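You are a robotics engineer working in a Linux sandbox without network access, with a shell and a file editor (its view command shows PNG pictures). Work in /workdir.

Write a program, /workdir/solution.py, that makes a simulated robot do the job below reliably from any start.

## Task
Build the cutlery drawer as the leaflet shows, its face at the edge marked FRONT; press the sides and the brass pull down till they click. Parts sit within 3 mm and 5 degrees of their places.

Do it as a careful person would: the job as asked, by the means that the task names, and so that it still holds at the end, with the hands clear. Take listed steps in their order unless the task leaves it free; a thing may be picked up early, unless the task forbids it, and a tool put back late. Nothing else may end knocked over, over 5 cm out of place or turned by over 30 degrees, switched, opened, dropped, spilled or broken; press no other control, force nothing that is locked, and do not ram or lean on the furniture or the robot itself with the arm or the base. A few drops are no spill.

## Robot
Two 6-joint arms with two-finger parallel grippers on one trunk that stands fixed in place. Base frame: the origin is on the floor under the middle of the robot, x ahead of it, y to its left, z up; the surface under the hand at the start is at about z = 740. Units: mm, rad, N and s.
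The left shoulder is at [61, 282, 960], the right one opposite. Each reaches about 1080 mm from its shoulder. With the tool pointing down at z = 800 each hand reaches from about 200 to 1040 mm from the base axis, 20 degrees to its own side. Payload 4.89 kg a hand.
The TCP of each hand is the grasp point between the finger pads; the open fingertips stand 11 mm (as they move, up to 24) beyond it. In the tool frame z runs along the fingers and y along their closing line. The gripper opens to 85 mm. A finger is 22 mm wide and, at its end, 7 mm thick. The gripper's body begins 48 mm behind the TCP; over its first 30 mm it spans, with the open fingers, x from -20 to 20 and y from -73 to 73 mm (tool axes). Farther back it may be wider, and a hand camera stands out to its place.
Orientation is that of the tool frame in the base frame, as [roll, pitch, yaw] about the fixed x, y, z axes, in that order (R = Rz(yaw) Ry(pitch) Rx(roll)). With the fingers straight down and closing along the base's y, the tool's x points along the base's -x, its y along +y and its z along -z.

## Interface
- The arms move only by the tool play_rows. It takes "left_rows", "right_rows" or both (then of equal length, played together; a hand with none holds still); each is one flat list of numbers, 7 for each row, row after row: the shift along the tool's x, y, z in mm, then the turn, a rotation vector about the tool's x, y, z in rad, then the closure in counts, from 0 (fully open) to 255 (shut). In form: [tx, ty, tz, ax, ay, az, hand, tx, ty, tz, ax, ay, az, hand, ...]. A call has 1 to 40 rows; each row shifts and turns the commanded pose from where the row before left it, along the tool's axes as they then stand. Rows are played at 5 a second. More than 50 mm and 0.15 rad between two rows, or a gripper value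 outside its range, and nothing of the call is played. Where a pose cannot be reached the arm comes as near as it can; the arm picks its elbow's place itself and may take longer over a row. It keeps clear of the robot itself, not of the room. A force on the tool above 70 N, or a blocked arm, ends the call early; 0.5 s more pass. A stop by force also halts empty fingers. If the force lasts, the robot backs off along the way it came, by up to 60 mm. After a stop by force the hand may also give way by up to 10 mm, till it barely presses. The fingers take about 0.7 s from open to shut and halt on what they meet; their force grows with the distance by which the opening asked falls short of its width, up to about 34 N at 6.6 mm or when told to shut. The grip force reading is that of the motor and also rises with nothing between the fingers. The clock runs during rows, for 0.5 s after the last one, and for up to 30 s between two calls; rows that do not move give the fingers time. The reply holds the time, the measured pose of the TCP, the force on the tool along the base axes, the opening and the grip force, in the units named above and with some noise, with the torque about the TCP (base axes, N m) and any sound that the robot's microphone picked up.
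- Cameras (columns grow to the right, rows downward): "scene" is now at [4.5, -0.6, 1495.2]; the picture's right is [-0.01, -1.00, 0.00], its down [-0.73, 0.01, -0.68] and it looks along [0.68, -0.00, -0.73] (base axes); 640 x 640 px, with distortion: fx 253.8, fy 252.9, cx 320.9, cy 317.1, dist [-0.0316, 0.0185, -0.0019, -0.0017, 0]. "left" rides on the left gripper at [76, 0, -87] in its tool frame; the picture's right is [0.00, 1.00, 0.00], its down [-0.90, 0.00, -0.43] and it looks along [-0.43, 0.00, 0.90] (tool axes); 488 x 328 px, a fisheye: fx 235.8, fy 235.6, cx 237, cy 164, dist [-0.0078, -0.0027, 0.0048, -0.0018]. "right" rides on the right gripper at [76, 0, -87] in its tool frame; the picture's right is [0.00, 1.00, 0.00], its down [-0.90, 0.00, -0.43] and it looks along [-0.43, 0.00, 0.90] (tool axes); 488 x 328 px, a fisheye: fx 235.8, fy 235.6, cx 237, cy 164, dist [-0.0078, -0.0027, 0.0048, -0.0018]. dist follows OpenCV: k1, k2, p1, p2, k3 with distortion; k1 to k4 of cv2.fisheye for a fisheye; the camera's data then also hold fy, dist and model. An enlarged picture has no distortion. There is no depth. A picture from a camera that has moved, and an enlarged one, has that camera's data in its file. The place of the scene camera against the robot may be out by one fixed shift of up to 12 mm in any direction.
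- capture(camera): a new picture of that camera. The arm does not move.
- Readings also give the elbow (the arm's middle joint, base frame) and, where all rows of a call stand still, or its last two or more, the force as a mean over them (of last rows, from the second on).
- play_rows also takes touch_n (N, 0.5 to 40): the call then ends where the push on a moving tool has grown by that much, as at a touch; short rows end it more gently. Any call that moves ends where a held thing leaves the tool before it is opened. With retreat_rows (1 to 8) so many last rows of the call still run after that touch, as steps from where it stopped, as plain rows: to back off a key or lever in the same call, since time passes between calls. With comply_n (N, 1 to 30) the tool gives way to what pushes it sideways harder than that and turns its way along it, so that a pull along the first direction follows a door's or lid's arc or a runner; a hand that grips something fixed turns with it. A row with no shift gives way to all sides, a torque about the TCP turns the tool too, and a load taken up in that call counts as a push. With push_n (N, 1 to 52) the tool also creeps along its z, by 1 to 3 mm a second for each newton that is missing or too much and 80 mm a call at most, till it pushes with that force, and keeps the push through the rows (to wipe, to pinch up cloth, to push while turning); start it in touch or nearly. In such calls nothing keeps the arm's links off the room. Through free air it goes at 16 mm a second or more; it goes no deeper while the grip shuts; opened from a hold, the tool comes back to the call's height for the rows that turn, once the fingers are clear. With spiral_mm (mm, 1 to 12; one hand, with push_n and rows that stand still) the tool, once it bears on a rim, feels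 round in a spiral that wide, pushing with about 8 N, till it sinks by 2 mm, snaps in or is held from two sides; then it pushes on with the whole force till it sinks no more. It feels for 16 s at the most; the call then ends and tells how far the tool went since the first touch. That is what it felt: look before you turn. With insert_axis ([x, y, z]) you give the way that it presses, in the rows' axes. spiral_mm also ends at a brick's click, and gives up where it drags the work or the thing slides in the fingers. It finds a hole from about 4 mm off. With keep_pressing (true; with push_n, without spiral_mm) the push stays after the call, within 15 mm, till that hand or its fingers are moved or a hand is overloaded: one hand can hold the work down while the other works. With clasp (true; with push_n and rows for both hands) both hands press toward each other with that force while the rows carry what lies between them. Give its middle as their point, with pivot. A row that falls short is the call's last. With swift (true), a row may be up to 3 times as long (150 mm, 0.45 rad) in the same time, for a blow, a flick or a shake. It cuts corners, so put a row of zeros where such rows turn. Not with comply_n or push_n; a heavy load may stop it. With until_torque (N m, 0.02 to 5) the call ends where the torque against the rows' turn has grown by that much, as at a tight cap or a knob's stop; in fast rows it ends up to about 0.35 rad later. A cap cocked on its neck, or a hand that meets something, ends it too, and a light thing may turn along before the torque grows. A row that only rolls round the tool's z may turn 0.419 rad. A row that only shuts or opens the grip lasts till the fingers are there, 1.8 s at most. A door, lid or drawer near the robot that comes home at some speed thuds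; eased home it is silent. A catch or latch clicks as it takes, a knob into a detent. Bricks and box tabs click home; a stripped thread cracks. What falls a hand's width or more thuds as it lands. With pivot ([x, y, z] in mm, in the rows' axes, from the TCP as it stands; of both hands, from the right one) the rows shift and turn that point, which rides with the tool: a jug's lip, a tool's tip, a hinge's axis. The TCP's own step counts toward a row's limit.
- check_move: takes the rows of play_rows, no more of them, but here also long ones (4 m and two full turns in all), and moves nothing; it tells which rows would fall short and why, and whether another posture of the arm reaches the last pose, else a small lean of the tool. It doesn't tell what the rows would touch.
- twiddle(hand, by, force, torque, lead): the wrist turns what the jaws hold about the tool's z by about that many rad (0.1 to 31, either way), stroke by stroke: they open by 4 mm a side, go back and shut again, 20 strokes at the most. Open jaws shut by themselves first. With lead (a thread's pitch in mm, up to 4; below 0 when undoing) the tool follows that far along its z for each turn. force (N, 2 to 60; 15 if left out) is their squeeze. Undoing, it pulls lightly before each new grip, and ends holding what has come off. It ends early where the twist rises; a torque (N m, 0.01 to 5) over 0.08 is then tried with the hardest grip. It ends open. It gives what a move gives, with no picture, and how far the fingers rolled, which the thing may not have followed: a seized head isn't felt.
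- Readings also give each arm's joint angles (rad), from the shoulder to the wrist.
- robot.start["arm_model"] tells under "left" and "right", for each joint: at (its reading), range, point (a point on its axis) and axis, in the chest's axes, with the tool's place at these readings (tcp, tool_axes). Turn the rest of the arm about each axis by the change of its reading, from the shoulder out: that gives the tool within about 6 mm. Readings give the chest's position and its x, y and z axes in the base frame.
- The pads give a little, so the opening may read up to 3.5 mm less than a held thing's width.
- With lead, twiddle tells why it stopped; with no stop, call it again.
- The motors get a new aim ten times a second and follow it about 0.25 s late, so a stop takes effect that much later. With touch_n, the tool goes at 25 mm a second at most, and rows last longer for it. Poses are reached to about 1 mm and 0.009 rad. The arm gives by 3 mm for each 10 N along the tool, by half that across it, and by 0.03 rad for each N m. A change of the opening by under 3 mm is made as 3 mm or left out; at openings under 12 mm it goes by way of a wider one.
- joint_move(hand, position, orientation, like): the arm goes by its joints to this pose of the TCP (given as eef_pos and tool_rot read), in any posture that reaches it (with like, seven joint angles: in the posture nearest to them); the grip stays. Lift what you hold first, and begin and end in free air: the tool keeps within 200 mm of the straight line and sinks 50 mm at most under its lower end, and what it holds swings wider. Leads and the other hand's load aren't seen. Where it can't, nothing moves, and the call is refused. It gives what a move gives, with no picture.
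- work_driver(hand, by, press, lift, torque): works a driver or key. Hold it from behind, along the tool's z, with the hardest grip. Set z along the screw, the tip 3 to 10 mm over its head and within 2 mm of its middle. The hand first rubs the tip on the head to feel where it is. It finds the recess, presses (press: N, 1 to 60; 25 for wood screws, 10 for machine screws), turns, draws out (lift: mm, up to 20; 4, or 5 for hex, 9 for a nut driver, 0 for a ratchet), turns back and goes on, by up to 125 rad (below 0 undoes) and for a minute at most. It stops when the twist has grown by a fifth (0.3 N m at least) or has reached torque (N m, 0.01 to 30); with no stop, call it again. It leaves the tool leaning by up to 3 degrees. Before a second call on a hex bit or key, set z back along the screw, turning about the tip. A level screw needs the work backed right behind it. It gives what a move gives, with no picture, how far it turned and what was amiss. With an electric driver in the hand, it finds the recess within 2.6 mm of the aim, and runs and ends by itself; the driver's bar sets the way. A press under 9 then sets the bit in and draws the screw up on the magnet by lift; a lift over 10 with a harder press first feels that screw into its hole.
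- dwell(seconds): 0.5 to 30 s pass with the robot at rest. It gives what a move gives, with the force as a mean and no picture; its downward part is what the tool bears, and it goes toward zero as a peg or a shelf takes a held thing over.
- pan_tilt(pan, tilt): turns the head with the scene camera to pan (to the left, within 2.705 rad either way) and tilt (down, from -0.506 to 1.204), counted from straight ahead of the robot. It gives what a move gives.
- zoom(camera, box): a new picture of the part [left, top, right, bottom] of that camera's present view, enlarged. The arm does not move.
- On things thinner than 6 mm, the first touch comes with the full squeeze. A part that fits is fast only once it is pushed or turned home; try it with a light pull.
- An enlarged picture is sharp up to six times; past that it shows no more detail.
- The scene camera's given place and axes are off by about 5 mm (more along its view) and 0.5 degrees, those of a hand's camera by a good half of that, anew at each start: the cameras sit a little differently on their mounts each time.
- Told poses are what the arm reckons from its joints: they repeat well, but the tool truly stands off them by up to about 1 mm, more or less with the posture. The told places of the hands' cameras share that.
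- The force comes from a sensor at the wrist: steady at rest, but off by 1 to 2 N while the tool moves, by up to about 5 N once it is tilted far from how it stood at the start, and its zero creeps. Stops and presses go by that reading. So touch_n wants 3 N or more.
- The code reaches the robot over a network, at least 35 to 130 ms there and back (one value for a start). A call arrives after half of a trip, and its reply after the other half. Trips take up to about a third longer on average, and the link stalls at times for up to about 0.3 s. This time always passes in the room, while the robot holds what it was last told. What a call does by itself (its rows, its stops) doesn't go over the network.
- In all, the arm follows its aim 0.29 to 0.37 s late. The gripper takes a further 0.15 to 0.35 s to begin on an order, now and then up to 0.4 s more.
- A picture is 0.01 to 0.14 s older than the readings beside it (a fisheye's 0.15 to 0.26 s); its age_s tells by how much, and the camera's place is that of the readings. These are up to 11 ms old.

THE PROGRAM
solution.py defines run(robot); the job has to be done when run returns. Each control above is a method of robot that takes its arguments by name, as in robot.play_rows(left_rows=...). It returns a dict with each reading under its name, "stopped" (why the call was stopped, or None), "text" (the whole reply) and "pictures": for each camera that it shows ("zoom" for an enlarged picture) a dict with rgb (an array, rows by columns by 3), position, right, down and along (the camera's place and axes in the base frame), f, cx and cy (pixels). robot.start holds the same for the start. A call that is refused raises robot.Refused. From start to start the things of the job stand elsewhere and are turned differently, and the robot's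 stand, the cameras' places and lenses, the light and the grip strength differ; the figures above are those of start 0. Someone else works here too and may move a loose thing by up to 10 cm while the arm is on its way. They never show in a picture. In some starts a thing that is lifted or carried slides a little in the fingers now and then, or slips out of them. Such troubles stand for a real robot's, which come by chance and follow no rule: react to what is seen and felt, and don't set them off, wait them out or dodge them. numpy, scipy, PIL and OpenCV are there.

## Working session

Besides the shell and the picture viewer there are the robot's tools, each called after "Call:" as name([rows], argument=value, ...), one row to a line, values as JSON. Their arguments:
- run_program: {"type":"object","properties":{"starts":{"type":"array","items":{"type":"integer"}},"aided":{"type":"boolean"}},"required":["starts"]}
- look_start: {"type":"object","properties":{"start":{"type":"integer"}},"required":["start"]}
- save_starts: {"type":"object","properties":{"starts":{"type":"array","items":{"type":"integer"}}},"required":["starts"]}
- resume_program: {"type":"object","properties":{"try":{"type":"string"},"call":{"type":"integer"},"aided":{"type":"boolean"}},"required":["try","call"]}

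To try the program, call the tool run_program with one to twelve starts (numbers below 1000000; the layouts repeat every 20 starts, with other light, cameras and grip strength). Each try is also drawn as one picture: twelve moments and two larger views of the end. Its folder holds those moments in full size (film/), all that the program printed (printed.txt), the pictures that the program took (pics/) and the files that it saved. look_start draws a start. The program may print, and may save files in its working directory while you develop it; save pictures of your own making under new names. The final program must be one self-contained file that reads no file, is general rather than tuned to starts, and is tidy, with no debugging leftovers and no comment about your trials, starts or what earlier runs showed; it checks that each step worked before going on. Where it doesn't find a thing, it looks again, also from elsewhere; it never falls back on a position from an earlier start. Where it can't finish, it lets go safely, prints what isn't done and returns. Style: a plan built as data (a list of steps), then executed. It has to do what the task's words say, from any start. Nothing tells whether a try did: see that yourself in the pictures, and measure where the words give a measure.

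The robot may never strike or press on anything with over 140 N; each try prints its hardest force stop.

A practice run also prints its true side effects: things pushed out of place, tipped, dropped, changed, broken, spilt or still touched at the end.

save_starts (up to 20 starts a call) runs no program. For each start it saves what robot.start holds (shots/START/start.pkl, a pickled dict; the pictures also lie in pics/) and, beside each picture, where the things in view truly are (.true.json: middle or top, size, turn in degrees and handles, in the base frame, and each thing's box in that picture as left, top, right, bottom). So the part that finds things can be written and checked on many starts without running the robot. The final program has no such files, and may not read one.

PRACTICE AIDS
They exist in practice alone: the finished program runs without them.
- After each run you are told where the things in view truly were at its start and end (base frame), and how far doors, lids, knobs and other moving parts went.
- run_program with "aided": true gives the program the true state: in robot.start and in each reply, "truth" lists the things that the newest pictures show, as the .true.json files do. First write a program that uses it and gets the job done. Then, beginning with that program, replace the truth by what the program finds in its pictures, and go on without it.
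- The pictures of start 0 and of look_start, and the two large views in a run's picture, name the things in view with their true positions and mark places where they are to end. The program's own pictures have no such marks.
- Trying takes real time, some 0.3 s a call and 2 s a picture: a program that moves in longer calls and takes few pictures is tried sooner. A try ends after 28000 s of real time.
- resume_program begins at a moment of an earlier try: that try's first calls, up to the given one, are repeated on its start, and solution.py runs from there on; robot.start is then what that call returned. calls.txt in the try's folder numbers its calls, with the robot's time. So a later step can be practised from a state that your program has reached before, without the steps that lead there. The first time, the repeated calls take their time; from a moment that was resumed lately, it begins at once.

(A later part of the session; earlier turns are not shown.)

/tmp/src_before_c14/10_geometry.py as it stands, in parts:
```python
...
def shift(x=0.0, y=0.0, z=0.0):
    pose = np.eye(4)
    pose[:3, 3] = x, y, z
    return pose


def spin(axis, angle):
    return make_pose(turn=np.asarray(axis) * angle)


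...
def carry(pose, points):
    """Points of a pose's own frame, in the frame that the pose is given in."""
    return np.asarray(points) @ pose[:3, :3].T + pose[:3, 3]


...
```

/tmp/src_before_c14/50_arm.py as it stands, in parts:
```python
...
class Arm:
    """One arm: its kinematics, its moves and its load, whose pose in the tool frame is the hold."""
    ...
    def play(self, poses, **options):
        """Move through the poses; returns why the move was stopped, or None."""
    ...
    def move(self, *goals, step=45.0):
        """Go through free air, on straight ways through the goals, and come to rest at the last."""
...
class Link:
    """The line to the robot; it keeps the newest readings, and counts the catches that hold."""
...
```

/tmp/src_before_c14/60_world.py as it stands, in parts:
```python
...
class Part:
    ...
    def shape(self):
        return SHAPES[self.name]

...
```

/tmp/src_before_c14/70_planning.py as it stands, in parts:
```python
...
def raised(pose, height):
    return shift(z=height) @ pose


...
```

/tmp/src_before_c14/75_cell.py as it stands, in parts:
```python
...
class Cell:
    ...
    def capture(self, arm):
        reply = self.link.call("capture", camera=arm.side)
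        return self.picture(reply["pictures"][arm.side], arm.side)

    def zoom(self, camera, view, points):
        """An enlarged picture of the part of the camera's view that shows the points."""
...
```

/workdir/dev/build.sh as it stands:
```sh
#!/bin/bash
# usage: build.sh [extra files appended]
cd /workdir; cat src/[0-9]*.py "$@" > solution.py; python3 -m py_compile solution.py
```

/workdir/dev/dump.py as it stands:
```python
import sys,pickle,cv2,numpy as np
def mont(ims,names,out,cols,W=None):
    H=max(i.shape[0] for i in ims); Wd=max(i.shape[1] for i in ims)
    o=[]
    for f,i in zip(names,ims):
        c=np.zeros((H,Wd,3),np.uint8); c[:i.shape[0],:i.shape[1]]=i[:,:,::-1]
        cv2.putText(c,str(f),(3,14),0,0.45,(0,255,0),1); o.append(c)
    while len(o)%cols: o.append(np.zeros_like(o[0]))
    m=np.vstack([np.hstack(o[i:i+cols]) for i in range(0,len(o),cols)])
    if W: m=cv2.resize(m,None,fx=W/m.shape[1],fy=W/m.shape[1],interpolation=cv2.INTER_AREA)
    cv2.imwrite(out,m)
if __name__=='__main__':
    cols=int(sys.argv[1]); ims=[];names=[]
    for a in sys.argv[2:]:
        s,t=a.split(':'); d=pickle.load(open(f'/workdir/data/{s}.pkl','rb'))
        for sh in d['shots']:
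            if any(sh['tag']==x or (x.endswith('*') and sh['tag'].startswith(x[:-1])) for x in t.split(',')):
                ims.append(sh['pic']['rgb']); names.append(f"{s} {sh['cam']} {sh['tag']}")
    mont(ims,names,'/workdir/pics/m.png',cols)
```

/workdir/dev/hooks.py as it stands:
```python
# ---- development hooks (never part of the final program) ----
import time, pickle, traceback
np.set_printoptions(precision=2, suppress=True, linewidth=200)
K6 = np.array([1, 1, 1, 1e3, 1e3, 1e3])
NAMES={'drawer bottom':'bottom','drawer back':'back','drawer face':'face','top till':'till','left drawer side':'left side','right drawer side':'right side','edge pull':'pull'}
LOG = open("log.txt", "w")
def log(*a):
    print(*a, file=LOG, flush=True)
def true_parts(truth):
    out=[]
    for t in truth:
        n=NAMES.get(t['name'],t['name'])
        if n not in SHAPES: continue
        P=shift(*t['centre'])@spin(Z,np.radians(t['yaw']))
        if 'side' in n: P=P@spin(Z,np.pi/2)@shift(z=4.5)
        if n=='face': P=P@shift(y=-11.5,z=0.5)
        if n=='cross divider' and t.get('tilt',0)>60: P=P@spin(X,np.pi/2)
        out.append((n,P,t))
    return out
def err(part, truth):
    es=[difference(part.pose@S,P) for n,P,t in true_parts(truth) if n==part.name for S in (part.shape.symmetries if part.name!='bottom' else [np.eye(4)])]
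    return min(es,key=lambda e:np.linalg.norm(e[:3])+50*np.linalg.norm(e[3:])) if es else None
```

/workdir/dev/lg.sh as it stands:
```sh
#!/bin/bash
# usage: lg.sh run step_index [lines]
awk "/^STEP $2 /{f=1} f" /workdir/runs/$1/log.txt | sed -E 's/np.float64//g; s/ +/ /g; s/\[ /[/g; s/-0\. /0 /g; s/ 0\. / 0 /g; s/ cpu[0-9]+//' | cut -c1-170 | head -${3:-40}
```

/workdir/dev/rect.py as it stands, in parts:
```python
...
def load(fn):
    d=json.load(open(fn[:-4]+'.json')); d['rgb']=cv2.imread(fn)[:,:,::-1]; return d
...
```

```bash
cd /workdir && ls runs/034_start229/pics | grep png | awk -F_ '$1>=415' | head -60 | tr '\n' ' '; cat dev/lastpic.py; cat dev/common.py | head -60
```

```text
419_left.png 420_zoom.png 421_zoom.png 424_left.png 425_zoom.png 426_zoom.png 442_left.png 443_zoom.png 444_zoom.png 450_right.png 452_right.png 460_right.png 461_zoom.png 463_right.png 464_zoom.png 477_right.png 478_zoom.png 493_left.png 494_zoom.png 495_zoom.png 498_left.png 499_zoom.png 500_zoom.png 505_right.png 506_zoom.png 507_zoom.png 512_left.png 513_zoom.png 514_zoom.png 516_zoom.png 517_zoom.png 518_zoom.png 519_zoom.png 520_zoom.png 522_left.png 527_right.png 529_right.png 532_left.png 534_left.png 537_left.png 540_right.png 544_left.png 549_right.png 555_left.png 557_left.png 558_zoom.png 559_zoom.png 561_left.png 562_zoom.png 563_zoom.png 569_right.png 570_zoom.png 571_zoom.png 575_left.png 576_zoom.png 577_zoom.png 581_zoom.png 582_zoom.png 583_zoom.png 584_zoom.png # montage of the last find snapshot of some runs
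exec(open('/workdir/dev/snap.py').read())
ims=[]
for r in sys.argv[1:]:
    f=sorted(glob.glob(f'/workdir/runs/{r}/snap_*_find.pkl'))[-1] if ':' not in r else r
    d,w,part,pics=load_snap(f)
    for p in (pics[-2],pics[-1]):
        im=np.ascontiguousarray(p.rgb); im=cv2.resize(im,(480,480),interpolation=cv2.INTER_AREA)
        cv2.putText(im,f'{r[-7:]} {f[-12:-9]} {part.name}',(4,16),0,0.55,(255,255,0),2); ims.append(im)
while len(ims)%4: ims.append(np.zeros((480,480,3),np.uint8))
cv2.imwrite('/workdir/pics/v.png',np.vstack([np.hstack(ims[i:i+4]) for i in range(0,len(ims),4)])[...,::-1])
import sys,pickle,glob,time,cv2,numpy as np
sys.path.insert(0,'/workdir/dev')
for f in sorted(glob.glob('/workdir/src/[0-9]*.py')): exec(compile(open(f).read(),f,'exec'))
from dump import mont
def log(*a): pass
NAMES={'drawer bottom':'bottom','drawer back':'back','drawer face':'face','top till':'till','left drawer side':'left side','right drawer side':'right side','edge pull':'pull'}
def true_parts(truth):
    out=[]
    for t in truth:
        n=NAMES.get(t['name'],t['name'])
        if n not in SHAPES: continue
        P=shift(*t['centre'])@spin(Z,np.radians(t['yaw']))
        if 'side' in n: P=P@spin(Z,np.pi/2)@shift(z=4.5)
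        if n=='face': P=P@shift(y=-11.5,z=0.5)
        if n.endswith('divider'): P[2,3]=round(P[2,3]-0.5)+0.5 if abs(P[2,3]-746)>1 else P[2,3]
        if n.endswith('divider') and abs(t['foot_top_z'][1]-t['foot_top_z'][0]-45)<0.6: P[2,3]=t['foot_top_z'][0]+22.5
        if n=='cross divider' and t.get('tilt',0)>60: P=P@spin(X,np.pi/2)
        out.append((n,P,t))
    return out
def load(s): return pickle.load(open(f'/workdir/data/{s}.pkl','rb'))
def draw(sightings,up=1,img=None):
    pic=sightings[0].picture
    im=cv2.resize(np.ascontiguousarray(pic.rgb),None,fx=up,fy=up,interpolation=cv2.INTER_CUBIC) if img is None else img
    for s in sightings:
        e,sup=s.support()
        for p,v in zip(s.picture.project(e.points),sup):
            cv2.circle(im,tuple(np.round(((p+0.5)*up-0.5)*16).astype(int)),12,(int(255*(1-v)),int(255*v),0),-1,cv2.LINE_AA,4)
    return im
def sumboxes(l):
    o=Boxes()
    for b in l: o=o+b
    return o
def pics_of(d,mounts):
    out=[]
    for sh in d['shots']:
        g=sumboxes([gripper_boxes(85).grown(1).at(sh['tools'][h]) for h in HANDS])
        p=Picture(sh['pic'],mounts[sh['cam']],g); p.tag=sh['tag']; p.cam=sh['cam']; out.append(p)
    return out
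def new_mounts():
    m={h:Estimate(np.eye(4),[1.8,1.8,4.5,.004,.004,.004]) for h in HANDS}
    m['scene']=Estimate(np.eye(4),[10,10,12,.01,.01,.01]); return m
def calibrated(s):
    d=load(s); m=new_mounts(); pics=pics_of(d,m); parts=true_parts(d['truth'])
    B=[P for n,P,t in parts if n=='bottom'][0]
    others=sumboxes([SHAPES[n].boxes.grown(3).at(P) for n,P,t in parts if n!='bottom'])
    e=Estimate(B,[10,10,0.3,.001,.001,.05])
    S=[Sighting(p,SHAPES['bottom'],e,others) for p in pics if p.tag.startswith('bottom')]
    fit(S,[e,m['left'],m['right']],(8,4,2,1))
    S=[Sighting(p,SHAPES['bottom'],e,others) for p in pics if p.tag.startswith('tile')]
    fit(S,[m['scene']],(30,15,8,4,2,1))
    parts=[(n,e.pose if n=='bottom' else P,t) for n,P,t in parts]
    return d,m,pics,parts
K6=np.array([1,1,1,1e3,1e3,1e3])
np.set_printoptions(precision=2,suppress=True,linewidth=200)
class FakeLink:
    def __init__(s,start): s.readings=dict(start)
def true_world(s):
    d=load(s); link=FakeLink(d['start']); arms=[Arm(link,h) for h in HANDS]
    w=World([st.part for st in ASSEMBLY])
    for n,P,t in true_parts(d['truth']):
```

```bash
cd /workdir && python3 - <<'E'
import cv2,numpy as np
names="460_right 461_zoom 463_right 464_zoom 477_right 478_zoom 493_left 494_zoom 495_zoom 498_left 499_zoom 500_zoom 505_right 506_zoom 507_zoom 512_left".split()
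ims=[]
for n in names:
    im=cv2.imread(f'runs/034_start229/pics/{n}.png'); im=cv2.resize(im,(400,400) if 'zoom' in n else (400,269),interpolation=cv2.INTER_AREA)
    c=np.zeros((400,400,3),np.uint8); c[:im.shape[0]]=im; cv2.putText(c,n,(4,16),0,0.55,(0,255,255),2); ims.append(c)
cv2.imwrite('pics/v.png',np.vstack([np.hstack(ims[i:i+4]) for i in range(0,len(ims),4)]))
E
```

```text
(no output)
```

View /workdir/pics/v.png

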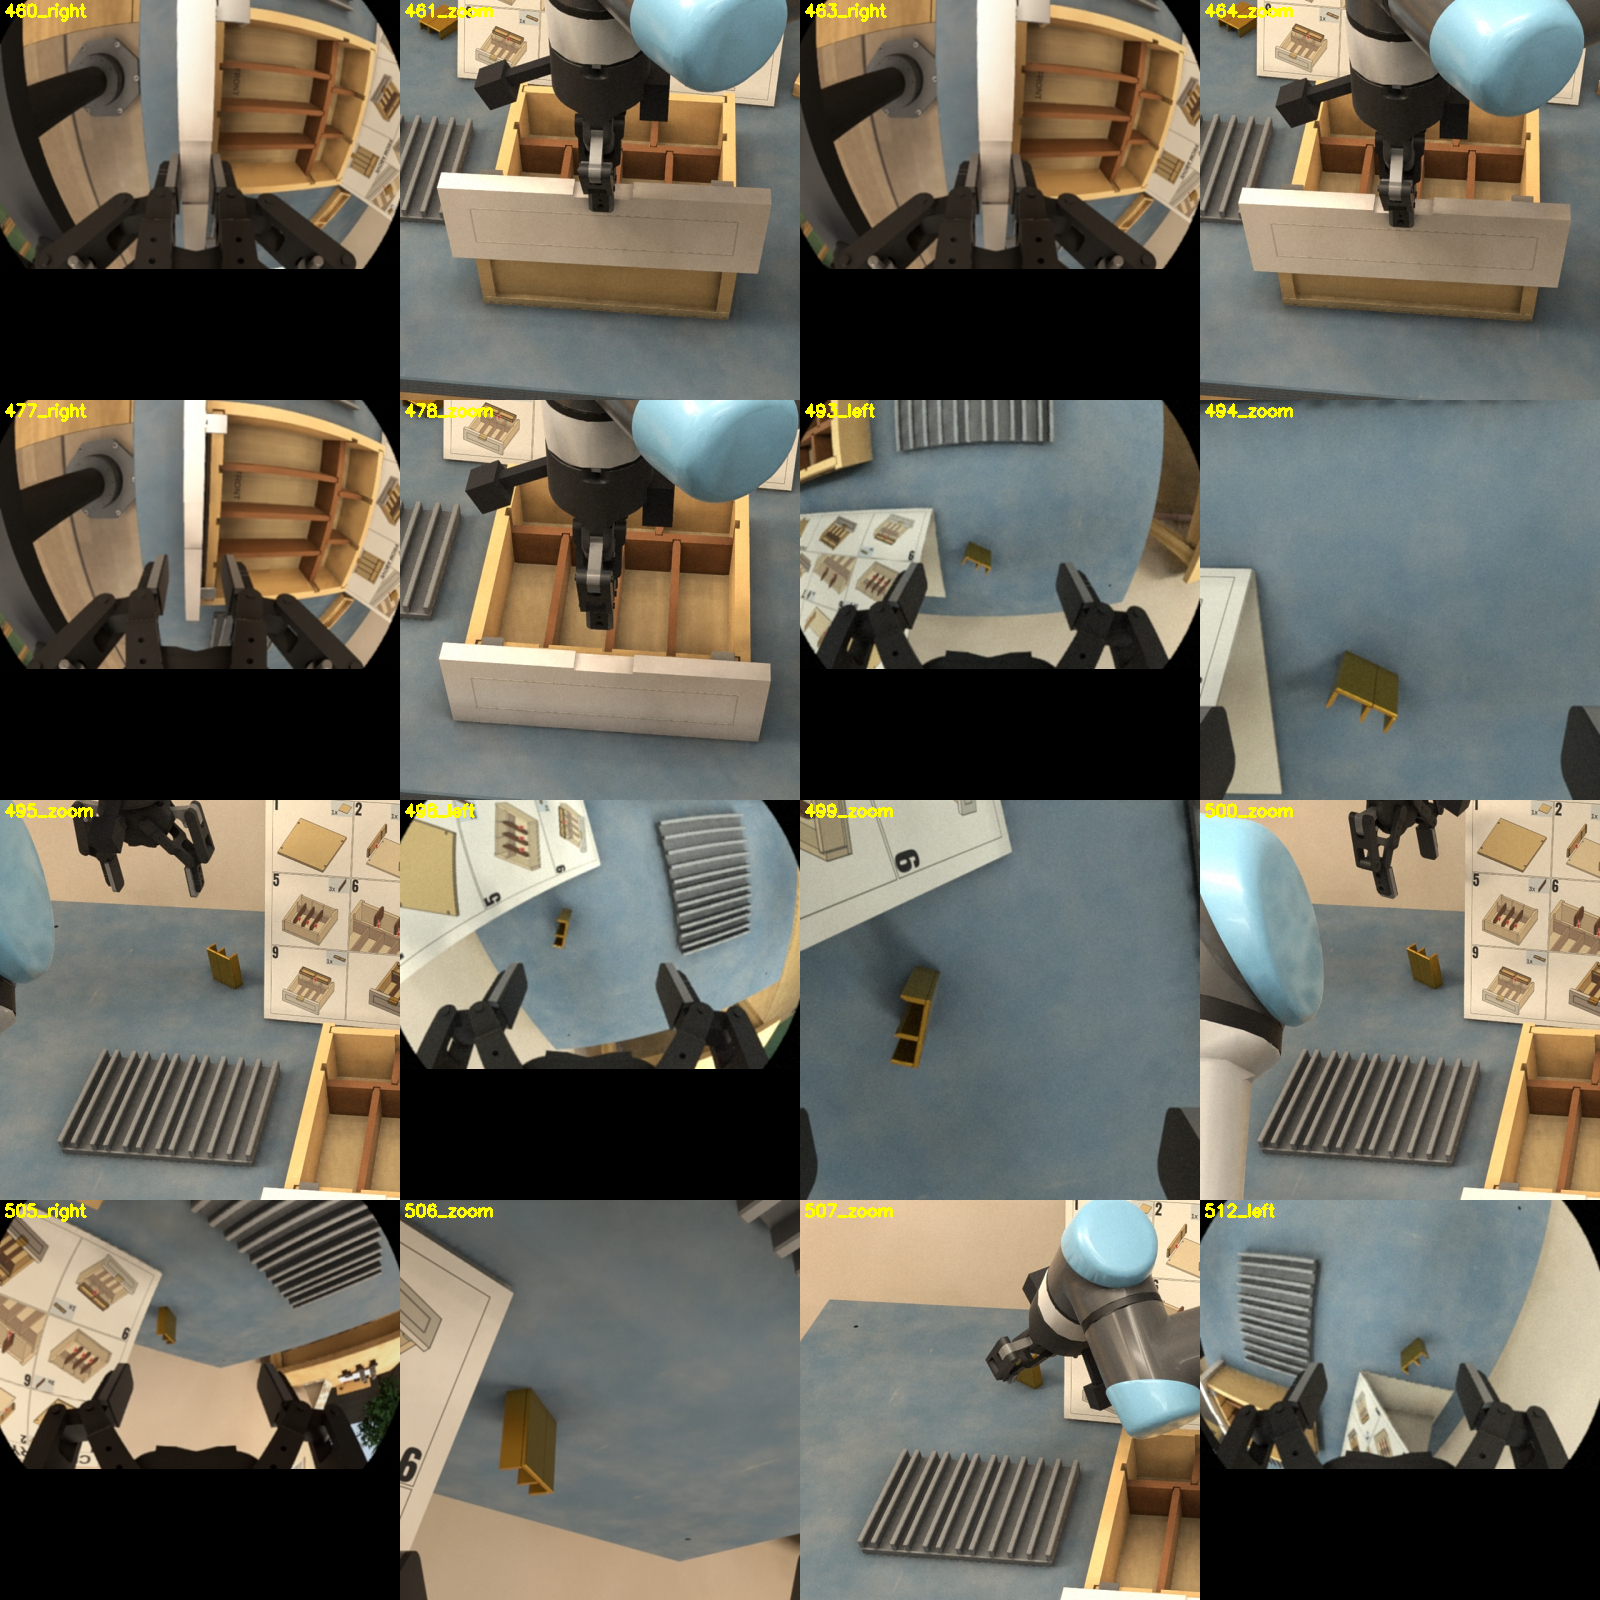

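```bash
cd /workdir && bash dev/build.sh dev/hooks.py dev/hooks2.py
```

```text
(no output)
```

Call:
run_program(starts=[229])

```text
start 229: the program ran to its end; ended at 895 s after 539 calls; force stops 0; side effects: none; picture: runs/035_start229/film.png
truly, at the start (base frame, mm): drawer bottom middle [689.0, 104.0, 746.0], turned -94.0 degrees; inner front middle [625.0, -245.0, 784.0], turned -90.0 degrees; drawer back middle [670.0, -245.0, 784.0], turned -90.0 degrees; cross divider middle [692.0, 50.0, 774.0], turned 167.0 degrees; long divider middle [715.0, 360.0, 772.0], turned 0.0 degrees; long divider middle [715.0, 398.0, 772.0], turned 0.0 degrees; long divider middle [715.0, 436.0, 772.0], turned 0.0 degrees; short divider middle [669.0, 474.0, 772.0], turned 0.0 degrees; short divider middle [761.0, 474.0, 772.0], turned 0.0 degrees; drawer face middle [732.0, -245.0, 797.0], turned -90.0 degrees; top till middle [891.0, -258.0, 751.0], turned -109.0 degrees; left drawer side middle [715.0, 319.0, 779.0], turned -90.0 degrees; right drawer side middle [715.0, 275.0, 779.0], turned -90.0 degrees; edge pull middle [1008.0, 349.0, 748.0], turned 148.0 degrees
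truly, at the end (base frame, mm): drawer bottom middle [655.0, 74.0, 746.0], turned -96.0 degrees; inner front middle [532.0, 87.0, 786.0], turned -96.0 degrees; drawer back middle [778.0, 62.0, 786.0], turned -96.0 degrees; cross divider middle [713.0, 68.0, 774.0], turned -96.0 degrees; long divider middle [628.0, 135.0, 774.0], turned -6.0 degrees; long divider middle [623.0, 77.0, 774.0], turned -6.0 degrees; long divider middle [616.0, 20.0, 774.0], turned -6.0 degrees; short divider middle [750.0, 104.0, 774.0], turned -5.0 degrees; short divider middle [742.0, 26.0, 774.0], turned -6.0 degrees; drawer face middle [522.0, 88.0, 790.0], turned -96.0 degrees; top till middle [742.0, 65.0, 808.0], turned -96.0 degrees; left drawer side middle [667.0, 196.0, 782.0], turned -96.0 degrees; right drawer side middle [642.0, -48.0, 782.0], turned -96.0 degrees; edge pull middle [502.0, 90.0, 830.0], turned -96.0 degrees
```

```bash
cd /workdir && cat runs/034_start229/pics/493_left.json; echo; cat runs/034_start229/pics/477_right.json; echo; ls runs/034_start229/film; bash dev/lg.sh 035_start229 13 60
```

```text
{"position": [802.7, 400.7, 1030.8], "right": [0.0247, 0.9997, 0.0046], "down": [0.9022, -0.0244, 0.4306], "along": [0.4306, -0.0065, -0.9025], "f": 235.8, "cx": 237.0, "cy": 164.0, "fy": 235.6, "dist": [-0.0078, -0.0027, 0.0048, -0.0018], "model": "fisheye", "age_s": 0.197}
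{"position": [519.5, 144.0, 1015.9], "right": [0.9998, 0.0193, 0.002], "down": [0.0166, -0.9028, 0.4296], "along": [0.0101, -0.4295, -0.903], "f": 235.8, "cx": 237.0, "cy": 164.0, "fy": 235.6, "dist": [-0.0078, -0.0027, 0.0048, -0.0018], "model": "fisheye", "age_s": 0.229}
00_0s.png
01_53s.png
02_146s.png
03_238s.png
04_369s.png
05_506s.png
06_780s.png
07_1075s.png
08_1337s.png
09_1725s.png
10_2025s.png
11_2375s.png
STEP 13 #451 pull
[742s #451] build_in pull
[742s #451] park pull
[742s #451] drag pull 
[766s #459] get_clear
[769s #461] find pull
[769s #461] look_for pull 
 found [((0.43), 43), ((0.71), 166), ((0.74), 175)]
 at [945.07 389.52 747.47] up [-0.02 -0.02 1. ] err None
[774s #466] pick pull
 scores ((0.78), (0.78))
 confirm [0.2 0.8 0 0. 0 -3.2] err None
 scores ((0.8), (0.79))
 confirm [0.2 0 0. 0 0. 3.1] err None
transfer left 0.5985929108870238
[802s #479] insert left pull 
 drawer 0.58
 part 0.68 [-1.3 0.2 -0.3 0 -10.8 -0.1] err None drawer [-0.6 0.7 -2.7] err None
 drawer 0.57
 part 0.68 [0.4 0.2 0.1 0 9.7 -0.1] err None drawer [0.5 0.1 0.1] err None
 rim 11.5 force [0. 0.6 1. ] [0.0, -0.05, 0.0]
 short 0.6 (0, 0)
[831s #497] secure pull pull
[831s #497] press pull 
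 excess at touch 0.5
 pressing [0. 0 0.] [0. 0 0.] [-0.2 1.3 2. ] wanted [-4.97 0.51 21.42]
 pressing [0.8 -0.1 -0.5] [1.19 0.17 -5.09] [-4.6 2.6 12.7] wanted [-7.39 0.76 31.84]
 call 502 play_rows | | heard snap
 pressing [1.1 0.1 -1.5] [1.93 0.64 -10.09] [-6.5 3.6 22.3] wanted [-9.56 0.99 41.19]
 pressed [1.1 0.1 -1.5] [-6.5 3.6 22.3] excess -1.0
[839s #503] inspect pull 
 drawer 0.62
 part 0.66 [-0.2 0 -1. -21.9 -3. 0.9] err None drawer [0.1 0.6 -0.4] err None
 off [-0.3 -0.2 -0.9 -21.9 -3. 1.4]
STEP 14 #507 till
[841s #507] build_in till
[841s #507] pick till
 scores ((0.93), (0.93))
 confirm [-0.2 -0.8 0 0 0 4.2] err None
 scores ((0.82), (0.73))
 confirm [0.1 0.4 0 0 0 1.7] err None
transfer right 0.029287682817293725
[860s #518] insert right till 
 drawer 0.60
 part 0.89 [0.7 0.4 -0.4 -8.7 -0.1 0 ] err None drawer [-0.4 -0.8 0.8] err None
 drawer 0.57
 part 0.87 [0. -0.2 0 0.8 -0.1 -0.1] err None drawer [0.5 -0.5 -0.3] err None
 rim 18.5 force [0.3 -0.3 1.2] [-0.01, 0.06, 0.01]
 short -0.3 (0, 0)
[886s #533] secure till till
[886s #533] inspect till 
 drawer 0.64
 part 0.91 [0.2 0.7 -0.4 0.2 0.1 -3.1] err None drawer [-0.2 0.9 -0.3] err None
 off [0.3 0.6 -0.4 0.2 0.1 -2.6]
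STEP 15 #537 
STEP 16 #537 
[888s #537] get_clear
end 895 539 cpu 112.346309264
```

```bash
cd /workdir && grep -l "drag pull" runs/0[23]*/log.txt | tr '\n' ' '; echo; for f in $(grep -l "hand_over" runs/0[23]*/log.txt); do echo "== $f"; awk '/hand_over/{p=$0; getline; while((getline line)>0){ if(line ~ /SETBACK|^transfer|hand_over|set_down|STEP/){print p " -> " line; break} } }' $f | cut -c1-170; done | head -120
```

```text
runs/021_start101/log.txt runs/021_start106/log.txt runs/021_start117/log.txt runs/022_start126/log.txt runs/022_start129/log.txt runs/022_start133/log.txt runs/023_start141/log.txt runs/026_start161/log.txt runs/026_start177/log.txt runs/027_start181/log.txt runs/027_start186/log.txt runs/027_start189/log.txt runs/028_start23/log.txt runs/031_start206/log.txt runs/031_start209/log.txt runs/032_start217/log.txt runs/033_start31/log.txt runs/035_start229/log.txt 
== runs/021_start101/log.txt
[373s #178 cpu142] hand_over cross divider    -> transfer left 0.11012861156460736
== runs/021_start113/log.txt
[166s #77 cpu77] hand_over right side    -> transfer right 0.2835706529708074
== runs/021_start114/log.txt
[384s #197 cpu156] hand_over cross divider    -> transfer right 0.6245541817248321
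== runs/022_start132/log.txt
[326s #197 cpu50] hand_over cross divider    -> transfer left 0.7469575526858783
== runs/022_start133/log.txt
[231s #157 cpu40] hand_over right side    -> transfer right 0.2876344044991927
[347s #206 cpu96] hand_over right side    -> SETBACK the right side stands otherwise than it seemed
[401s #224 cpu101] hand_over right side    -> transfer right 0.7432480999181214
[447s #246 cpu111] hand_over right side    -> SETBACK the right side isn't where it was
[482s #262 cpu113] hand_over right side    -> SETBACK the right side isn't where it was
[489s #269 cpu115] hand_over right side    -> transfer right 0.7430443571709306
== runs/022_start135/log.txt
[189s #97 cpu46] hand_over right side    -> SETBACK the right side stands otherwise than it seemed
[238s #112 cpu50] hand_over right side    -> SETBACK the right side stands otherwise than it seemed
[246s #118 cpu53] hand_over right side    -> SETBACK the right side stands otherwise than it seemed
[253s #124 cpu57] hand_over right side    -> SETBACK the right side stands otherwise than it seemed
[261s #130 cpu60] hand_over right side    -> SETBACK the right side stands otherwise than it seemed
[269s #136 cpu64] hand_over right side    -> SETBACK the right side stands otherwise than it seemed
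[276s #142 cpu67] hand_over right side    -> SETBACK the right side stands otherwise than it seemed
[283s #148 cpu71] hand_over right side    -> SETBACK the right side stands otherwise than it seemed
[291s #154 cpu74] hand_over right side    -> SETBACK the right side stands otherwise than it seemed
[298s #160 cpu78] hand_over right side    -> SETBACK the right side stands otherwise than it seemed
[306s #166 cpu81] hand_over right side    -> SETBACK the right side stands otherwise than it seemed
== runs/023_start120/log.txt
[346s #219 cpu68] hand_over cross divider    -> transfer right 0.6377289053010218
== runs/023_start133/log.txt
[194s #103 cpu31] hand_over right side    -> SETBACK the right side slipped out of the left hand
[222s #121 cpu40] hand_over right side    -> transfer right 0.28496167558160745
== runs/023_start141/log.txt
[185s #96 cpu31] hand_over right side    -> transfer right 0.2654273853493502
== runs/023_start142/log.txt
[338s #218 cpu87] hand_over cross divider    -> transfer left 0.058067666864979474
== runs/023_start154/log.txt
[354s #215 cpu71] hand_over cross divider    -> transfer left 0.17735810655253628
== runs/023_start159/log.txt
[213s #107 cpu64] hand_over right side    -> transfer right 0.16827961222179366
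== runs/024_start142/log.txt
[733s #452 cpu54] hand_over face    -> transfer right 0.47142473248544114
== runs/026_start165/log.txt
[492s #285 cpu111] hand_over long divider    -> transfer right 0.07890278924574487
== runs/026_start174/log.txt
[318s #181 cpu65] hand_over cross divider    -> transfer right 0.6312665805126656
== runs/027_start183/log.txt
[1163s #738 cpu145] hand_over face    -> transfer right 0.8096724972527273
== runs/027_start184/log.txt
[532s #297 cpu124] hand_over long divider    -> transfer right 0.1371820842362196
== runs/027_start193/log.txt
[156s #79 cpu28] hand_over right side    -> transfer right 0.28229840633770176
== runs/028_start21/log.txt
[973s #622 cpu167] hand_over long divider    -> transfer right 0.5276873454047911
[1256s #797 cpu202] hand_over face    -> SETBACK the face isn't where it was
[1291s #809 cpu224] hand_over face    -> SETBACK the face isn't where it was
[1346s #830 cpu245] hand_over face    -> SETBACK the face isn't where it was
[1381s #842 cpu266] hand_over face    -> SETBACK the face isn't where it was
[1432s #860 cpu290] hand_over face    -> SETBACK the face isn't where it was
[1470s #872 cpu314] hand_over face    -> SETBACK the face isn't where it was
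== runs/028_start22/log.txt
[210s #112 cpu66] hand_over right side    -> transfer right 0.3875899182511154
== runs/028_start23/log.txt
[878s #578 cpu95] hand_over short divider    -> transfer right 0.23120428005308274
[1082s #685 cpu154] hand_over short divider    -> transfer right 0.22703016323020248
[1221s #757 cpu171] hand_over face    -> SETBACK the face isn't where it was
[1252s #770 cpu181] hand_over face    -> SETBACK the face slipped out of the left hand
== runs/028_start24/log.txt
[495s #290 cpu117] hand_over cross divider    -> transfer left 0.2687772916294912
[842s #523 cpu156] hand_over face    -> transfer right 0.46022529675378426
== runs/028_start25/log.txt
[983s #371 cpu468] hand_over back    -> SETBACK the back isn't where it was
[1042s #388 cpu479] hand_over back    -> SETBACK the back isn't where it was
[1090s #414 cpu493] hand_over back    -> transfer left 0.1379997136097899
[1315s #539 cpu559] hand_over long divider    -> transfer right 0.05850410489577682
[1618s #716 cpu609] hand_over short divider    -> transfer right 0.03019538393882653
== runs/028_start26/log.txt
[308s #139 cpu116] hand_over left side    -> SETBACK the left side isn't where it was
[342s #150 cpu138] hand_over left side    -> transfer right 0.09206528870551757
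[513s #256 cpu173] hand_over inner front    -> transfer left 0.4973551570321943
[652s #325 cpu221] hand_over cross divider    -> SETBACK the cross divider slipped out of the left hand
[712s #344 cpu255] hand_over cross divider    -> transfer right 0.5959776739109822
[1062s #560 cpu299] hand_over face    -> SETBACK the face slipped out of the right hand
[1119s #580 cpu317] hand_over face    -> SETBACK the face stands otherwise than it seemed
[1154s #588 cpu342] hand_over face    -> SETBACK the face stands otherwise than it seemed
[1193s #601 cpu360] hand_over face    -> SETBACK the face stands otherwise than it seemed
== runs/028_start27/log.txt
[185s #95 cpu69] hand_over left side    -> SETBACK the left side isn't where it was
[246s #112 cpu105] hand_over left side    -> SETBACK the left side isn't where it was
[308s #130 cpu143] hand_over left side    -> transfer left 0.37902961968333027
[552s #265 cpu185] hand_over back    -> transfer right 0.6447624554468535
[1240s #615 cpu359] hand_over short divider    -> transfer right 0.05175645337430063
== runs/028_start29/log.txt
[254s #143 cpu78] hand_over right side    -> SETBACK the right side stands otherwise than it seemed
[303s #153 cpu105] hand_over right side    -> SETBACK the right side stands otherwise than it seemed
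[377s #175 cpu112] hand_over right side    -> transfer right 0.12008198000886926
[736s #406 cpu155] hand_over short divider    -> transfer right 0.04236321953266659
== runs/031_start201/log.txt
[179s #90 cpu33] hand_over right side    -> transfer right 0.2640389618006384
== runs/031_start203/log.txt
[570s #304 cpu164] hand_over long divider    -> transfer right 0.19358558427972059
== runs/032_start213/log.txt
[160s #75 cpu32] hand_over right side    -> transfer right 0.27048968760615766
== runs/032_start214/log.txt
[388s #227 cpu67] hand_over cross divider    -> transfer right 0.6295183740770217
== runs/033_start30/log.txt
[310s #160 cpu110] hand_over inner front    -> transfer left 0.30512266622952333
== runs/033_start31/log.txt
[344s #180 cpu85] hand_over cross divider    -> transfer left 0.17498393560673667
[1095s #515 cpu457] hand_over pull    -> SETBACK the right hand fell short of its goal
[1157s #535 cpu490] hand_over pull    -> SETBACK the right hand fell short of its goal
[1333s #578 cpu658] hand_over pull    -> SETBACK the right hand fell short of its goal
[1394s #597 cpu688] hand_over pull    -> SETBACK the right hand fell short of its goal
[1566s #642 cpu846] hand_over pull    -> SETBACK the right hand fell short of its goal
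[1628s #663 cpu876] hand_over pull    -> SETBACK the right hand fell short of its goal
== runs/033_start32/log.txt
[465s #258 cpu124] hand_over long divider    -> transfer right 0.1967890691322466
== runs/033_start33/log.txt
[158s #65 cpu67] hand_over left side    -> transfer right 0.5423764460403863
[277s #119 cpu73] hand_over right side    -> transfer right 0.27610774394501275
```

```bash
cd /workdir && python3 - <<'E'
import cv2,numpy as np,glob,os
fs=sorted(glob.glob('runs/034_start229/pics/*.png'),key=lambda f:int(os.path.basename(f).split('_')[0]))
fs=[f for f in fs if int(os.path.basename(f).split('_')[0])>740]
print(len(fs),[os.path.basename(f)[:-4] for f in fs])
E
cat src/20_shapes.py
```

```text
90 ['744_left', '745_zoom', '746_zoom', '753_left', '754_zoom', '755_zoom', '761_left', '762_zoom', '763_zoom', '776_left', '778_left', '779_zoom', '780_zoom', '782_left', '783_zoom', '784_zoom', '789_right', '790_zoom', '791_zoom', '794_left', '795_zoom', '796_zoom', '799_left', '800_zoom', '802_left', '803_zoom', '811_left', '812_zoom', '813_zoom', '816_left', '817_zoom', '818_zoom', '823_left', '824_zoom', '825_zoom', '830_left', '831_zoom', '832_zoom', '846_left', '849_left', '850_zoom', '851_zoom', '853_left', '854_zoom', '855_zoom', '860_right', '861_zoom', '862_zoom', '866_left', '867_zoom', '868_zoom', '872_left', '873_zoom', '875_left', '876_zoom', '882_left', '883_zoom', '884_zoom', '890_left', '891_zoom', '892_zoom', '897_left', '898_zoom', '899_zoom', '913_left', '915_left', '916_zoom', '917_zoom', '920_left', '921_zoom', '922_zoom', '927_right', '928_zoom', '929_zoom', '933_left', '934_zoom', '935_zoom', '939_left', '940_zoom', '942_left', '943_zoom', '949_left', '950_zoom', '951_zoom', '957_left', '958_zoom', '959_zoom', '964_left', '965_zoom', '966_zoom']
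# ---------------------------------------------------------------------------------------------
# The parts.  Each has x along its length, y across it and z up, about its middle.
# ---------------------------------------------------------------------------------------------

HALF_TURN = {"x": spin(X, np.pi), "y": spin(Y, np.pi), "z": spin(Z, np.pi)}


@dataclass
class Edges:
    """Points on a shape's edges.  The normals of the two faces that meet there are as long as
    these faces are wide.  Details are the edges that tell the shape from its likes."""
    points: np.ndarray
    tangents: np.ndarray
    normals: np.ndarray
    details: np.ndarray

    def __getitem__(self, which):
        return Edges(*(values[which] for values in vars(self).values()))

    def __add__(self, other):
        return Edges(*map(np.concatenate, zip(vars(self).values(), vars(other).values())))

    def at(self, pose):
        turn = pose[:3, :3].T
        return Edges(carry(pose, self.points), self.tangents @ turn, self.normals @ turn,
                     self.details)


def convex_edges(solid, cuts, spacing):
    """The outer edges of what is left of the solid boxes once the cuts are taken away."""
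    boxes = solid + cuts
    points, axes, owners = [], [], []
    for owner, (centre, half) in enumerate(zip(boxes.centres, boxes.halves)):
        for axis, signs in itertools.product(range(3), itertools.product((-1, 1), repeat=2)):
            count = max(int(2 * half[axis] / spacing), 2 * int(half[axis] > 1.2))
            for along in (np.arange(count) + 0.5) / max(count, 1) * 2 - 1:
                points.append(centre + half * np.roll([along, *signs], axis))
                axes.append(np.roll(np.eye(3), -axis, 0))
                owners.append(owner)
    points, axes, owners = np.array(points), np.array(axes), np.array(owners)
    sides = np.array(list(itertools.product((-1.0, 1.0), repeat=2)))
    probes = [points + 0.1 * side @ axes[:, 1:] for side in sides]
    filled = np.array([solid.contain(probe) & ~cuts.contain(probe) for probe in probes]).T
    widths = np.maximum(2 * axes[:, [2, 1]] @ boxes.halves[owners][..., None], 4)
    normals = -sides[filled.argmax(1)][:, :, None] * axes[:, 1:] * widths
    return Edges(points, axes[:, 0], normals, owners > 0)[filled.sum(1) == 1]


def hole_rim(centre, radius):
    angles = np.linspace(0, 2 * np.pi, 12, endpoint=False)
    outward = np.c_[np.cos(angles), np.sin(angles), 0 * angles]
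    return Edges(centre + radius * outward, np.cross(Z, outward),
                 np.tile(2 * radius * Z, (12, 2, 1)), np.ones(12, bool))


class Shape:
    """A kind of part: its colour, its solid boxes, the boxes to hold it by, its edges, the half
    turns that leave it alike and, if it clicks home, the places on its top to press on."""

    def __init__(self, colour, size, solid=None, cuts=(), alike="", spacing=4.0, catches=()):
        self.colour, self.half, self.catches = colour, np.array(size) / 2, catches
        self.hull = self.holds = Boxes(np.zeros(3), np.eye(3), self.half)
        self.boxes = self.hull if solid is None else Boxes.spans(*solid)
        self.edges = convex_edges(self.boxes, Boxes.spans(*cuts), spacing)
        self.symmetries = [np.eye(4)] + [HALF_TURN[axis] for axis in alike]


def grooves(size, side, places, width, depth):
    _, y, z = np.array(size) / 2
    return [(x - width / 2, x + width / 2, side * y, side * (y - depth), -z, z) for x in places]


def board(colour, size, front_grooves=(), back_grooves=(), alike="y"):
    """A board whose corners are tapered to lead it into its grooves."""
    cuts = grooves(size, -1, front_grooves, 8.6, 4) + grooves(size, 1, back_grooves, 8.6, 4)
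    shape = Shape(colour, size, cuts=cuts, alike=alike, spacing=3.0)
    points = shape.edges.points
    inside = shape.half - np.abs(points)
    near_end, near_top = np.clip(1 - inside[:, 0] / 10, 0, 1), np.clip(1 - inside[:, 2] / 8, 0, 1)
    points[:, 0] -= np.sign(points[:, 0]) * 2.0 * near_end * near_top
    points[:, 1] *= 1 - 1.4 / shape.half[1] * near_end * near_top
    return shape


def side_shape(inner_face):
    size = (270, 14, 68)
    dowels = [(x - 3.5, x + 3.5, -3.5, 3.5, -43, -34) for x in (-100, 100)]
    return Shape("pine", size, [(-135, 135, -7, 7, -34, 34), *dowels],
                 grooves(size, inner_face, (-123, 58, 123), 12.6, 5), spacing=3.0,
                 catches=((0, 0), (-100, 0), (100, 0)))


def bottom_shape():
    shape = Shape("pine", (260, 270, 12), alike="z")
    for x, y in itertools.product((-123, 123), (-100, 100)):
        shape.edges += hole_rim((x, y, 6), 4.3)
    return shape


def face_shape():
    hooks = [(side * 95, side * 115, *span) for side in (-1, 1)
             for span in ((9.5, 32.5, 29.5, 31.5), (29, 32.5, 9.5, 29.5))]
    shape = Shape("white", (290, 19, 95), [(-145, 145, -9.5, 9.5, -47.5, 47.5), *hooks],
                  [(-26, 26, -9.5, 9.5, 44.5, 47.5)], spacing=3.0)
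    shape.holds += Boxes.spans(*((x - 10, x + 10, 9.5, 32.5, 9.5, 31.5) for x in (-105, 105)))
    return shape


def till_shape():
    walls = [(-114, 114, side * 23, side * 28, -7, 11) for side in (-1, 1)]
    walls += [(x - 3, x + 3, -23, 23, -7, 11) for x in (-111, 0, 111)]
    shape = Shape("pine", (228, 56, 22), [(-114, 114, -28, 28, -11, -7), *walls], alike="z")
    shape.holds = shape.hull + shape.boxes[[1, 2, 4]]
    return shape


def pull_shape():
    legs = [(-25, 25, y - 1.5, y + 1.5, -8, 5) for y in (-19.5, -3, 19.5)]
    return Shape("brass", (50, 42, 16), [(-25, 25, -21, 21, 5, 8), *legs],
                 [(-25, 25, -4.6, -3.6, 7.6, 8)], spacing=2.0, catches=((0, 9), (0, 7)))


LONG_SLOTS, SHORT_SLOTS = (-58, 0, 58), (-38.7, 38.7)
SHAPES = {
    "bottom": bottom_shape(),
    "left side": side_shape(-1),
    "right side": side_shape(1),
    "inner front": board("pine", (241.4, 12, 68), back_grooves=LONG_SLOTS),
    "back": board("pine", (241.4, 12, 68), front_grooves=SHORT_SLOTS),
    "cross divider": board("walnut", (241.4, 12, 45), LONG_SLOTS, SHORT_SLOTS),
    "long divider": board("walnut", (176.4, 8, 45), alike="xyz"),
    "short divider": board("walnut", (60.4, 8, 45), alike="xyz"),
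    "face": face_shape(),
    "pull": pull_shape(),
    "till": till_shape(),
    "leaflet": Shape("white", (430, 4, 305), spacing=8.0),
}
```

```bash
cd /workdir && cat > solution.py <<'E'
import numpy as np
def run(robot):
    s=robot.start
    print({k:s[k] for k in ('time_s','left_eef_pos','left_tool_rot','left_force','left_gripper_width','stopped') if k in s})
    r=robot.zoom(camera='scene',box=[150,200,290,340])
    for t in r.get('truth',[]):
        if 'pull' in t['name']: print(t)
    r=robot.capture(camera='left')
E
```

```text
(no output)
```

Call:
resume_program(try="034_start229", call=442, aided=true)

```text
start 229: the program ran to its end; ended at 746 s after 2 calls; force stops 0; side effects: dr pull is still touched; picture: runs/036_start229/film.png
truly, at the start (base frame, mm): drawer bottom middle [689.0, 104.0, 746.0], turned -94.0 degrees; inner front middle [625.0, -245.0, 784.0], turned -90.0 degrees; drawer back middle [670.0, -245.0, 784.0], turned -90.0 degrees; cross divider middle [692.0, 50.0, 774.0], turned 167.0 degrees; long divider middle [715.0, 360.0, 772.0], turned 0.0 degrees; long divider middle [715.0, 398.0, 772.0], turned 0.0 degrees; long divider middle [715.0, 436.0, 772.0], turned 0.0 degrees; short divider middle [669.0, 474.0, 772.0], turned 0.0 degrees; short divider middle [761.0, 474.0, 772.0], turned 0.0 degrees; drawer face middle [732.0, -245.0, 797.0], turned -90.0 degrees; top till middle [891.0, -258.0, 751.0], turned -109.0 degrees; left drawer side middle [715.0, 319.0, 779.0], turned -90.0 degrees; right drawer side middle [715.0, 275.0, 779.0], turned -90.0 degrees; edge pull middle [1008.0, 349.0, 748.0], turned 148.0 degrees
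truly, at the end (base frame, mm): drawer bottom middle [666.0, 69.0, 746.0], turned -89.0 degrees; inner front middle [543.0, 67.0, 786.0], turned -89.0 degrees; drawer back middle [789.0, 71.0, 786.0], turned -89.0 degrees; cross divider middle [724.0, 70.0, 774.0], turned -89.0 degrees; long divider middle [633.0, 126.0, 774.0], turned 1.0 degrees; long divider middle [634.0, 68.0, 774.0], turned 1.0 degrees; long divider middle [634.0, 10.0, 774.0], turned 1.0 degrees; short divider middle [757.0, 109.0, 774.0], turned 1.0 degrees; short divider middle [756.0, 32.0, 774.0], turned 1.0 degrees; drawer face middle [532.0, 67.0, 790.0], turned -89.0 degrees; top till middle [891.0, -258.0, 751.0], turned -109.0 degrees; left drawer side middle [665.0, 192.0, 782.0], turned -89.0 degrees; right drawer side middle [668.0, -54.0, 782.0], turned -89.0 degrees; edge pull middle [1008.0, 349.0, 748.0], turned 148.0 degrees; leaflet middle [978.0, 89.0, 873.0], turned -93.0 degrees
{'time_s': 746.2, 'left_eef_pos': [1002.7, 358.2, 782.4], 'left_tool_rot': [3.046, 0.419, 2.051], 'left_force': [-0.4, 0.2, 2.4], 'left_gripper_width': 0.0, 'stopped': "stopped in row 5 (left hand): the force on the tool changed by as much as was asked; the commanded pose now lies on the row's line, as far along as the tool got"}
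{'name': 'edge pull', 'centre': [1008.0, 349.0, 748.0], 'size': [50.0, 42.0, 16.0], 'yaw': 148.0, 'tilt': 0, 'foot_top_z': [740.0, 756.0]}
```

```bash
cd /workdir && cat > dev/x_dragtest.py <<'E'
def run(robot):
    s = pickle.load(open('/workdir/runs/035_start229/state_13.pkl', 'rb'))
    robot.start = {**s['start'], **robot.start, 'arm_model': s['start']['arm_model']}
    link = Link(robot); arm = Arm(link, 'left'); arm.closure = 255
    def show(tag):
        r = robot.zoom(camera='scene', box=[150, 200, 290, 340])
        t = [t for t in r['truth'] if 'pull' in t['name']]
        tip = carry(arm.pose, np.array([[11, 0, 24], [-11, 0, 24], [0, 0, 24]]))
        print(tag, arm.force, tip[tip[:, 2].argmin()].round(1), t and (t[0]['centre'], t[0]['yaw'], t[0]['tilt']))
    way = 90 * spin(Z, np.radians(148))[:3, 0]
    show('start')
    poses = arm.way(arm.aim, shift(*way) @ arm.aim, STEP)
    print(arm.play([arm.aim] * WAIT + poses, push_n=FORCE, touch_n=FORCE + 18))
    show('end')
    arm.move(raised(arm.aim, 30), step=15.0)
    show('up')
E
echo "FORCE,STEP,WAIT=8,5.0,3" > dev/x_p.py; bash dev/build.sh dev/hooks.py dev/x_dragtest.py dev/x_p.py
```

```text
(no output)
```

Call:
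resume_program(try="034_start229", call=442, aided=true)

```text
start 229: the program ran to its end; ended at 754 s after 6 calls; force stops 0; side effects: none; picture: runs/037_start229/film.png
truly, at the start (base frame, mm): drawer bottom middle [689.0, 104.0, 746.0], turned -94.0 degrees; inner front middle [625.0, -245.0, 784.0], turned -90.0 degrees; drawer back middle [670.0, -245.0, 784.0], turned -90.0 degrees; cross divider middle [692.0, 50.0, 774.0], turned 167.0 degrees; long divider middle [715.0, 360.0, 772.0], turned 0.0 degrees; long divider middle [715.0, 398.0, 772.0], turned 0.0 degrees; long divider middle [715.0, 436.0, 772.0], turned 0.0 degrees; short divider middle [669.0, 474.0, 772.0], turned 0.0 degrees; short divider middle [761.0, 474.0, 772.0], turned 0.0 degrees; drawer face middle [732.0, -245.0, 797.0], turned -90.0 degrees; top till middle [891.0, -258.0, 751.0], turned -109.0 degrees; left drawer side middle [715.0, 319.0, 779.0], turned -90.0 degrees; right drawer side middle [715.0, 275.0, 779.0], turned -90.0 degrees; edge pull middle [1008.0, 349.0, 748.0], turned 148.0 degrees
truly, at the end (base frame, mm): drawer bottom middle [666.0, 69.0, 746.0], turned -89.0 degrees; inner front middle [543.0, 67.0, 786.0], turned -89.0 degrees; drawer back middle [789.0, 71.0, 786.0], turned -89.0 degrees; cross divider middle [724.0, 70.0, 774.0], turned -89.0 degrees; long divider middle [633.0, 126.0, 774.0], turned 1.0 degrees; long divider middle [634.0, 68.0, 774.0], turned 1.0 degrees; long divider middle [634.0, 10.0, 774.0], turned 1.0 degrees; short divider middle [757.0, 109.0, 774.0], turned 1.0 degrees; short divider middle [756.0, 32.0, 774.0], turned 1.0 degrees; drawer face middle [532.0, 67.0, 790.0], turned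 -89.0 degrees; top till middle [891.0, -258.0, 751.0], turned -109.0 degrees; left drawer side middle [665.0, 192.0, 782.0], turned -89.0 degrees; right drawer side middle [668.0, -54.0, 782.0], turned -89.0 degrees; edge pull middle [974.0, 370.0, 765.0], turned -24.0 degrees; leaflet middle [978.0, 89.0, 873.0], turned -93.0 degrees
start [-0.4  0.2  2.4] [1004.6  359.5  756.1] ([1008.0, 349.0, 748.0], 148.0, 0)
None
end [ 7.7 -4.1 14. ] [939.3 398.3 740.1] ([974.0, 370.0, 765.0], -24.0, 90)
up [-0.5 -0.2 -0.5] [938.7 398.6 769.9] ([974.0, 370.0, 765.0], -24.0, 90)
```

```bash
cd /workdir && export OMP_NUM_THREADS=1 OPENBLAS_NUM_THREADS=1; grep -n -A22 "1095s #515" runs/033_start31/log.txt | cut -c1-200; cat dev/snap.py; sed -n 60,110p dev/common.py
```

```text
346:[1095s #515 cpu427] park pull
347:[1095s #515 cpu457] hand_over pull   
348:[1095s #515 cpu457] pick  pull
349-   scores (np.float64(0.55), np.float64(0.55))
350-   confirm [ 0.2 -0.5  0.   0.   0.   4.4] err None
351-   scores (np.float64(0.53), np.float64(0.5))
352-   confirm [ 0.2 -0.2  0.  -0.   0.  -3.2] err None
353-   part 0.58 [ 0.5  1.4  0.7 21.  -0.  -0.1] err None
354-SETBACK the right hand fell short of its goal
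355-[1157s #535 cpu460] get_clear
356-[1157s #535 cpu460] build_in pull
357-[1157s #535 cpu460] park pull
358-[1157s #535 cpu490] hand_over pull   
359-[1157s #535 cpu490] pick  pull
360-   part 0.60 [ 0.2  0.2 -0.   3.3 -0.1 -0.1] err None
361-SETBACK the right hand fell short of its goal
362-[1193s #542 cpu491] get_clear
363-[1193s #542 cpu491] park pull
364-[1193s #542 cpu491] pick  pull
365-[1193s #542 cpu491] set_down left 
366-   part 0.45 [  -0.     0.3   -0.9 -121.9    0.7   -0.4] err None
367-[1204s #550 cpu493] get_clear
368-[1216s #554 cpu493] build_in pull
369-   drawer 0.61
370-[1223s #558 cpu493] find pull
exec(open('/workdir/dev/common.py').read())
@lru_cache(maxsize=2)
def first_pics(run):
    try: s=pickle.load(open(sorted(glob.glob(f'/workdir/runs/{run}/state_*.pkl'))[0],'rb'))['start']
    except Exception: return {}
    link=FakeLink(s); arms=joined(Arm(link,h).boxes(JOINT_CAPS) for h in HANDS)
    return {c:Picture(s['pictures'][c],Estimate(np.eye(4),SCENE_DRIFT),arms) for c in s['pictures']}
def load_snap(path):
    if not path.startswith('/'):
        r,n=path.split(':'); path=glob.glob(f'/workdir/runs/{r}/snap_{int(n):03d}_*.pkl')[0]
    d=pickle.load(open(path,'rb'))
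    w=World([s.part for s in ASSEMBLY])
    for p,(n,pose,seat_) in zip(w.parts+[w.leaflet],d['parts']): p.name,p.pose,p.seat=n,pose,seat_
    w.racks=Boxes(*d['racks']); w.table=d['table']
    pics=[]; first=first_pics(path.split('/')[3])
    for data,c,m,a in d['pics']:
        p=Picture(data,Estimate(m,SCENE_DRIFT),Boxes(*a),first.get(c)); p.cam=c; p.drifts=c=='scene'; pics.append(p)
    w.parts[d['part']].last_pose=d['last'] if len(w.racks) else None
    return d,w,w.parts[d['part']],pics
def overlay(w,part,p,up=1,drawer=True):
    S=[Sighting(p,part.shape,Estimate(part.pose,RESTING),w.solids(without=[part]).grown(.5))] if part.pose is not None else []
    if drawer: S.append(Sighting(p,w.drawer(),Estimate(w.bottom.pose,RESTING),w.solids(without=w.built).grown(3)))
    return draw(S,up)
    for n,P,t in true_parts(d['truth']):
        p=[p for p in w.parts if p.name==n and p.pose is None][0]; p.pose=P
    X0,Y0=[p.pose[:2,3]-(0,220) for p in w.parts if p.name=='right side'][0]
    w.leaflet.pose=shift(X0+192,Y0+55,TABLE+6)@spin(Z,-np.pi/2)@spin(X,-0.62)@shift(z=152.5)
    import os
    if os.path.exists('/workdir/data/leaf.pkl'): w.leaflet.pose=pickle.load(open('/workdir/data/leaf.pkl','rb'))[s]
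    w.racks=Boxes.spans((X0-66,X0+66,Y0+205,Y0+431,740,762),(X0-150,X0+24,Y0-366,Y0-234,740,762))
    w.table=np.array([[X0-275,Y0-650],[X0+450,Y0+650]])
    return d,arms,w
def load_state(run,index):
    s=pickle.load(open(f'/workdir/runs/{run}/state_{index:02d}.pkl','rb'))
    link=FakeLink(s['start']); arms=[Arm(link,h) for h in HANDS]
    w=World([st.part for st in ASSEMBLY])
    for p,v in zip(w.parts+[w.leaflet],s['parts']): p.pose,p.seat,p.last_pose=v
    w.racks,w.table=Boxes(*s['racks']),s['table']
    return s,w,arms
def show_world(w):
    for p in w.parts:
        print(f'{p.name:14s}', None if p.pose is None else (p.pose[:3,3].round(1), 'up',p.pose[2,:3].round(2), 'yaw', round(np.degrees(heading(p.pose)),1)), 'built' if p.seat is not None else '')
```

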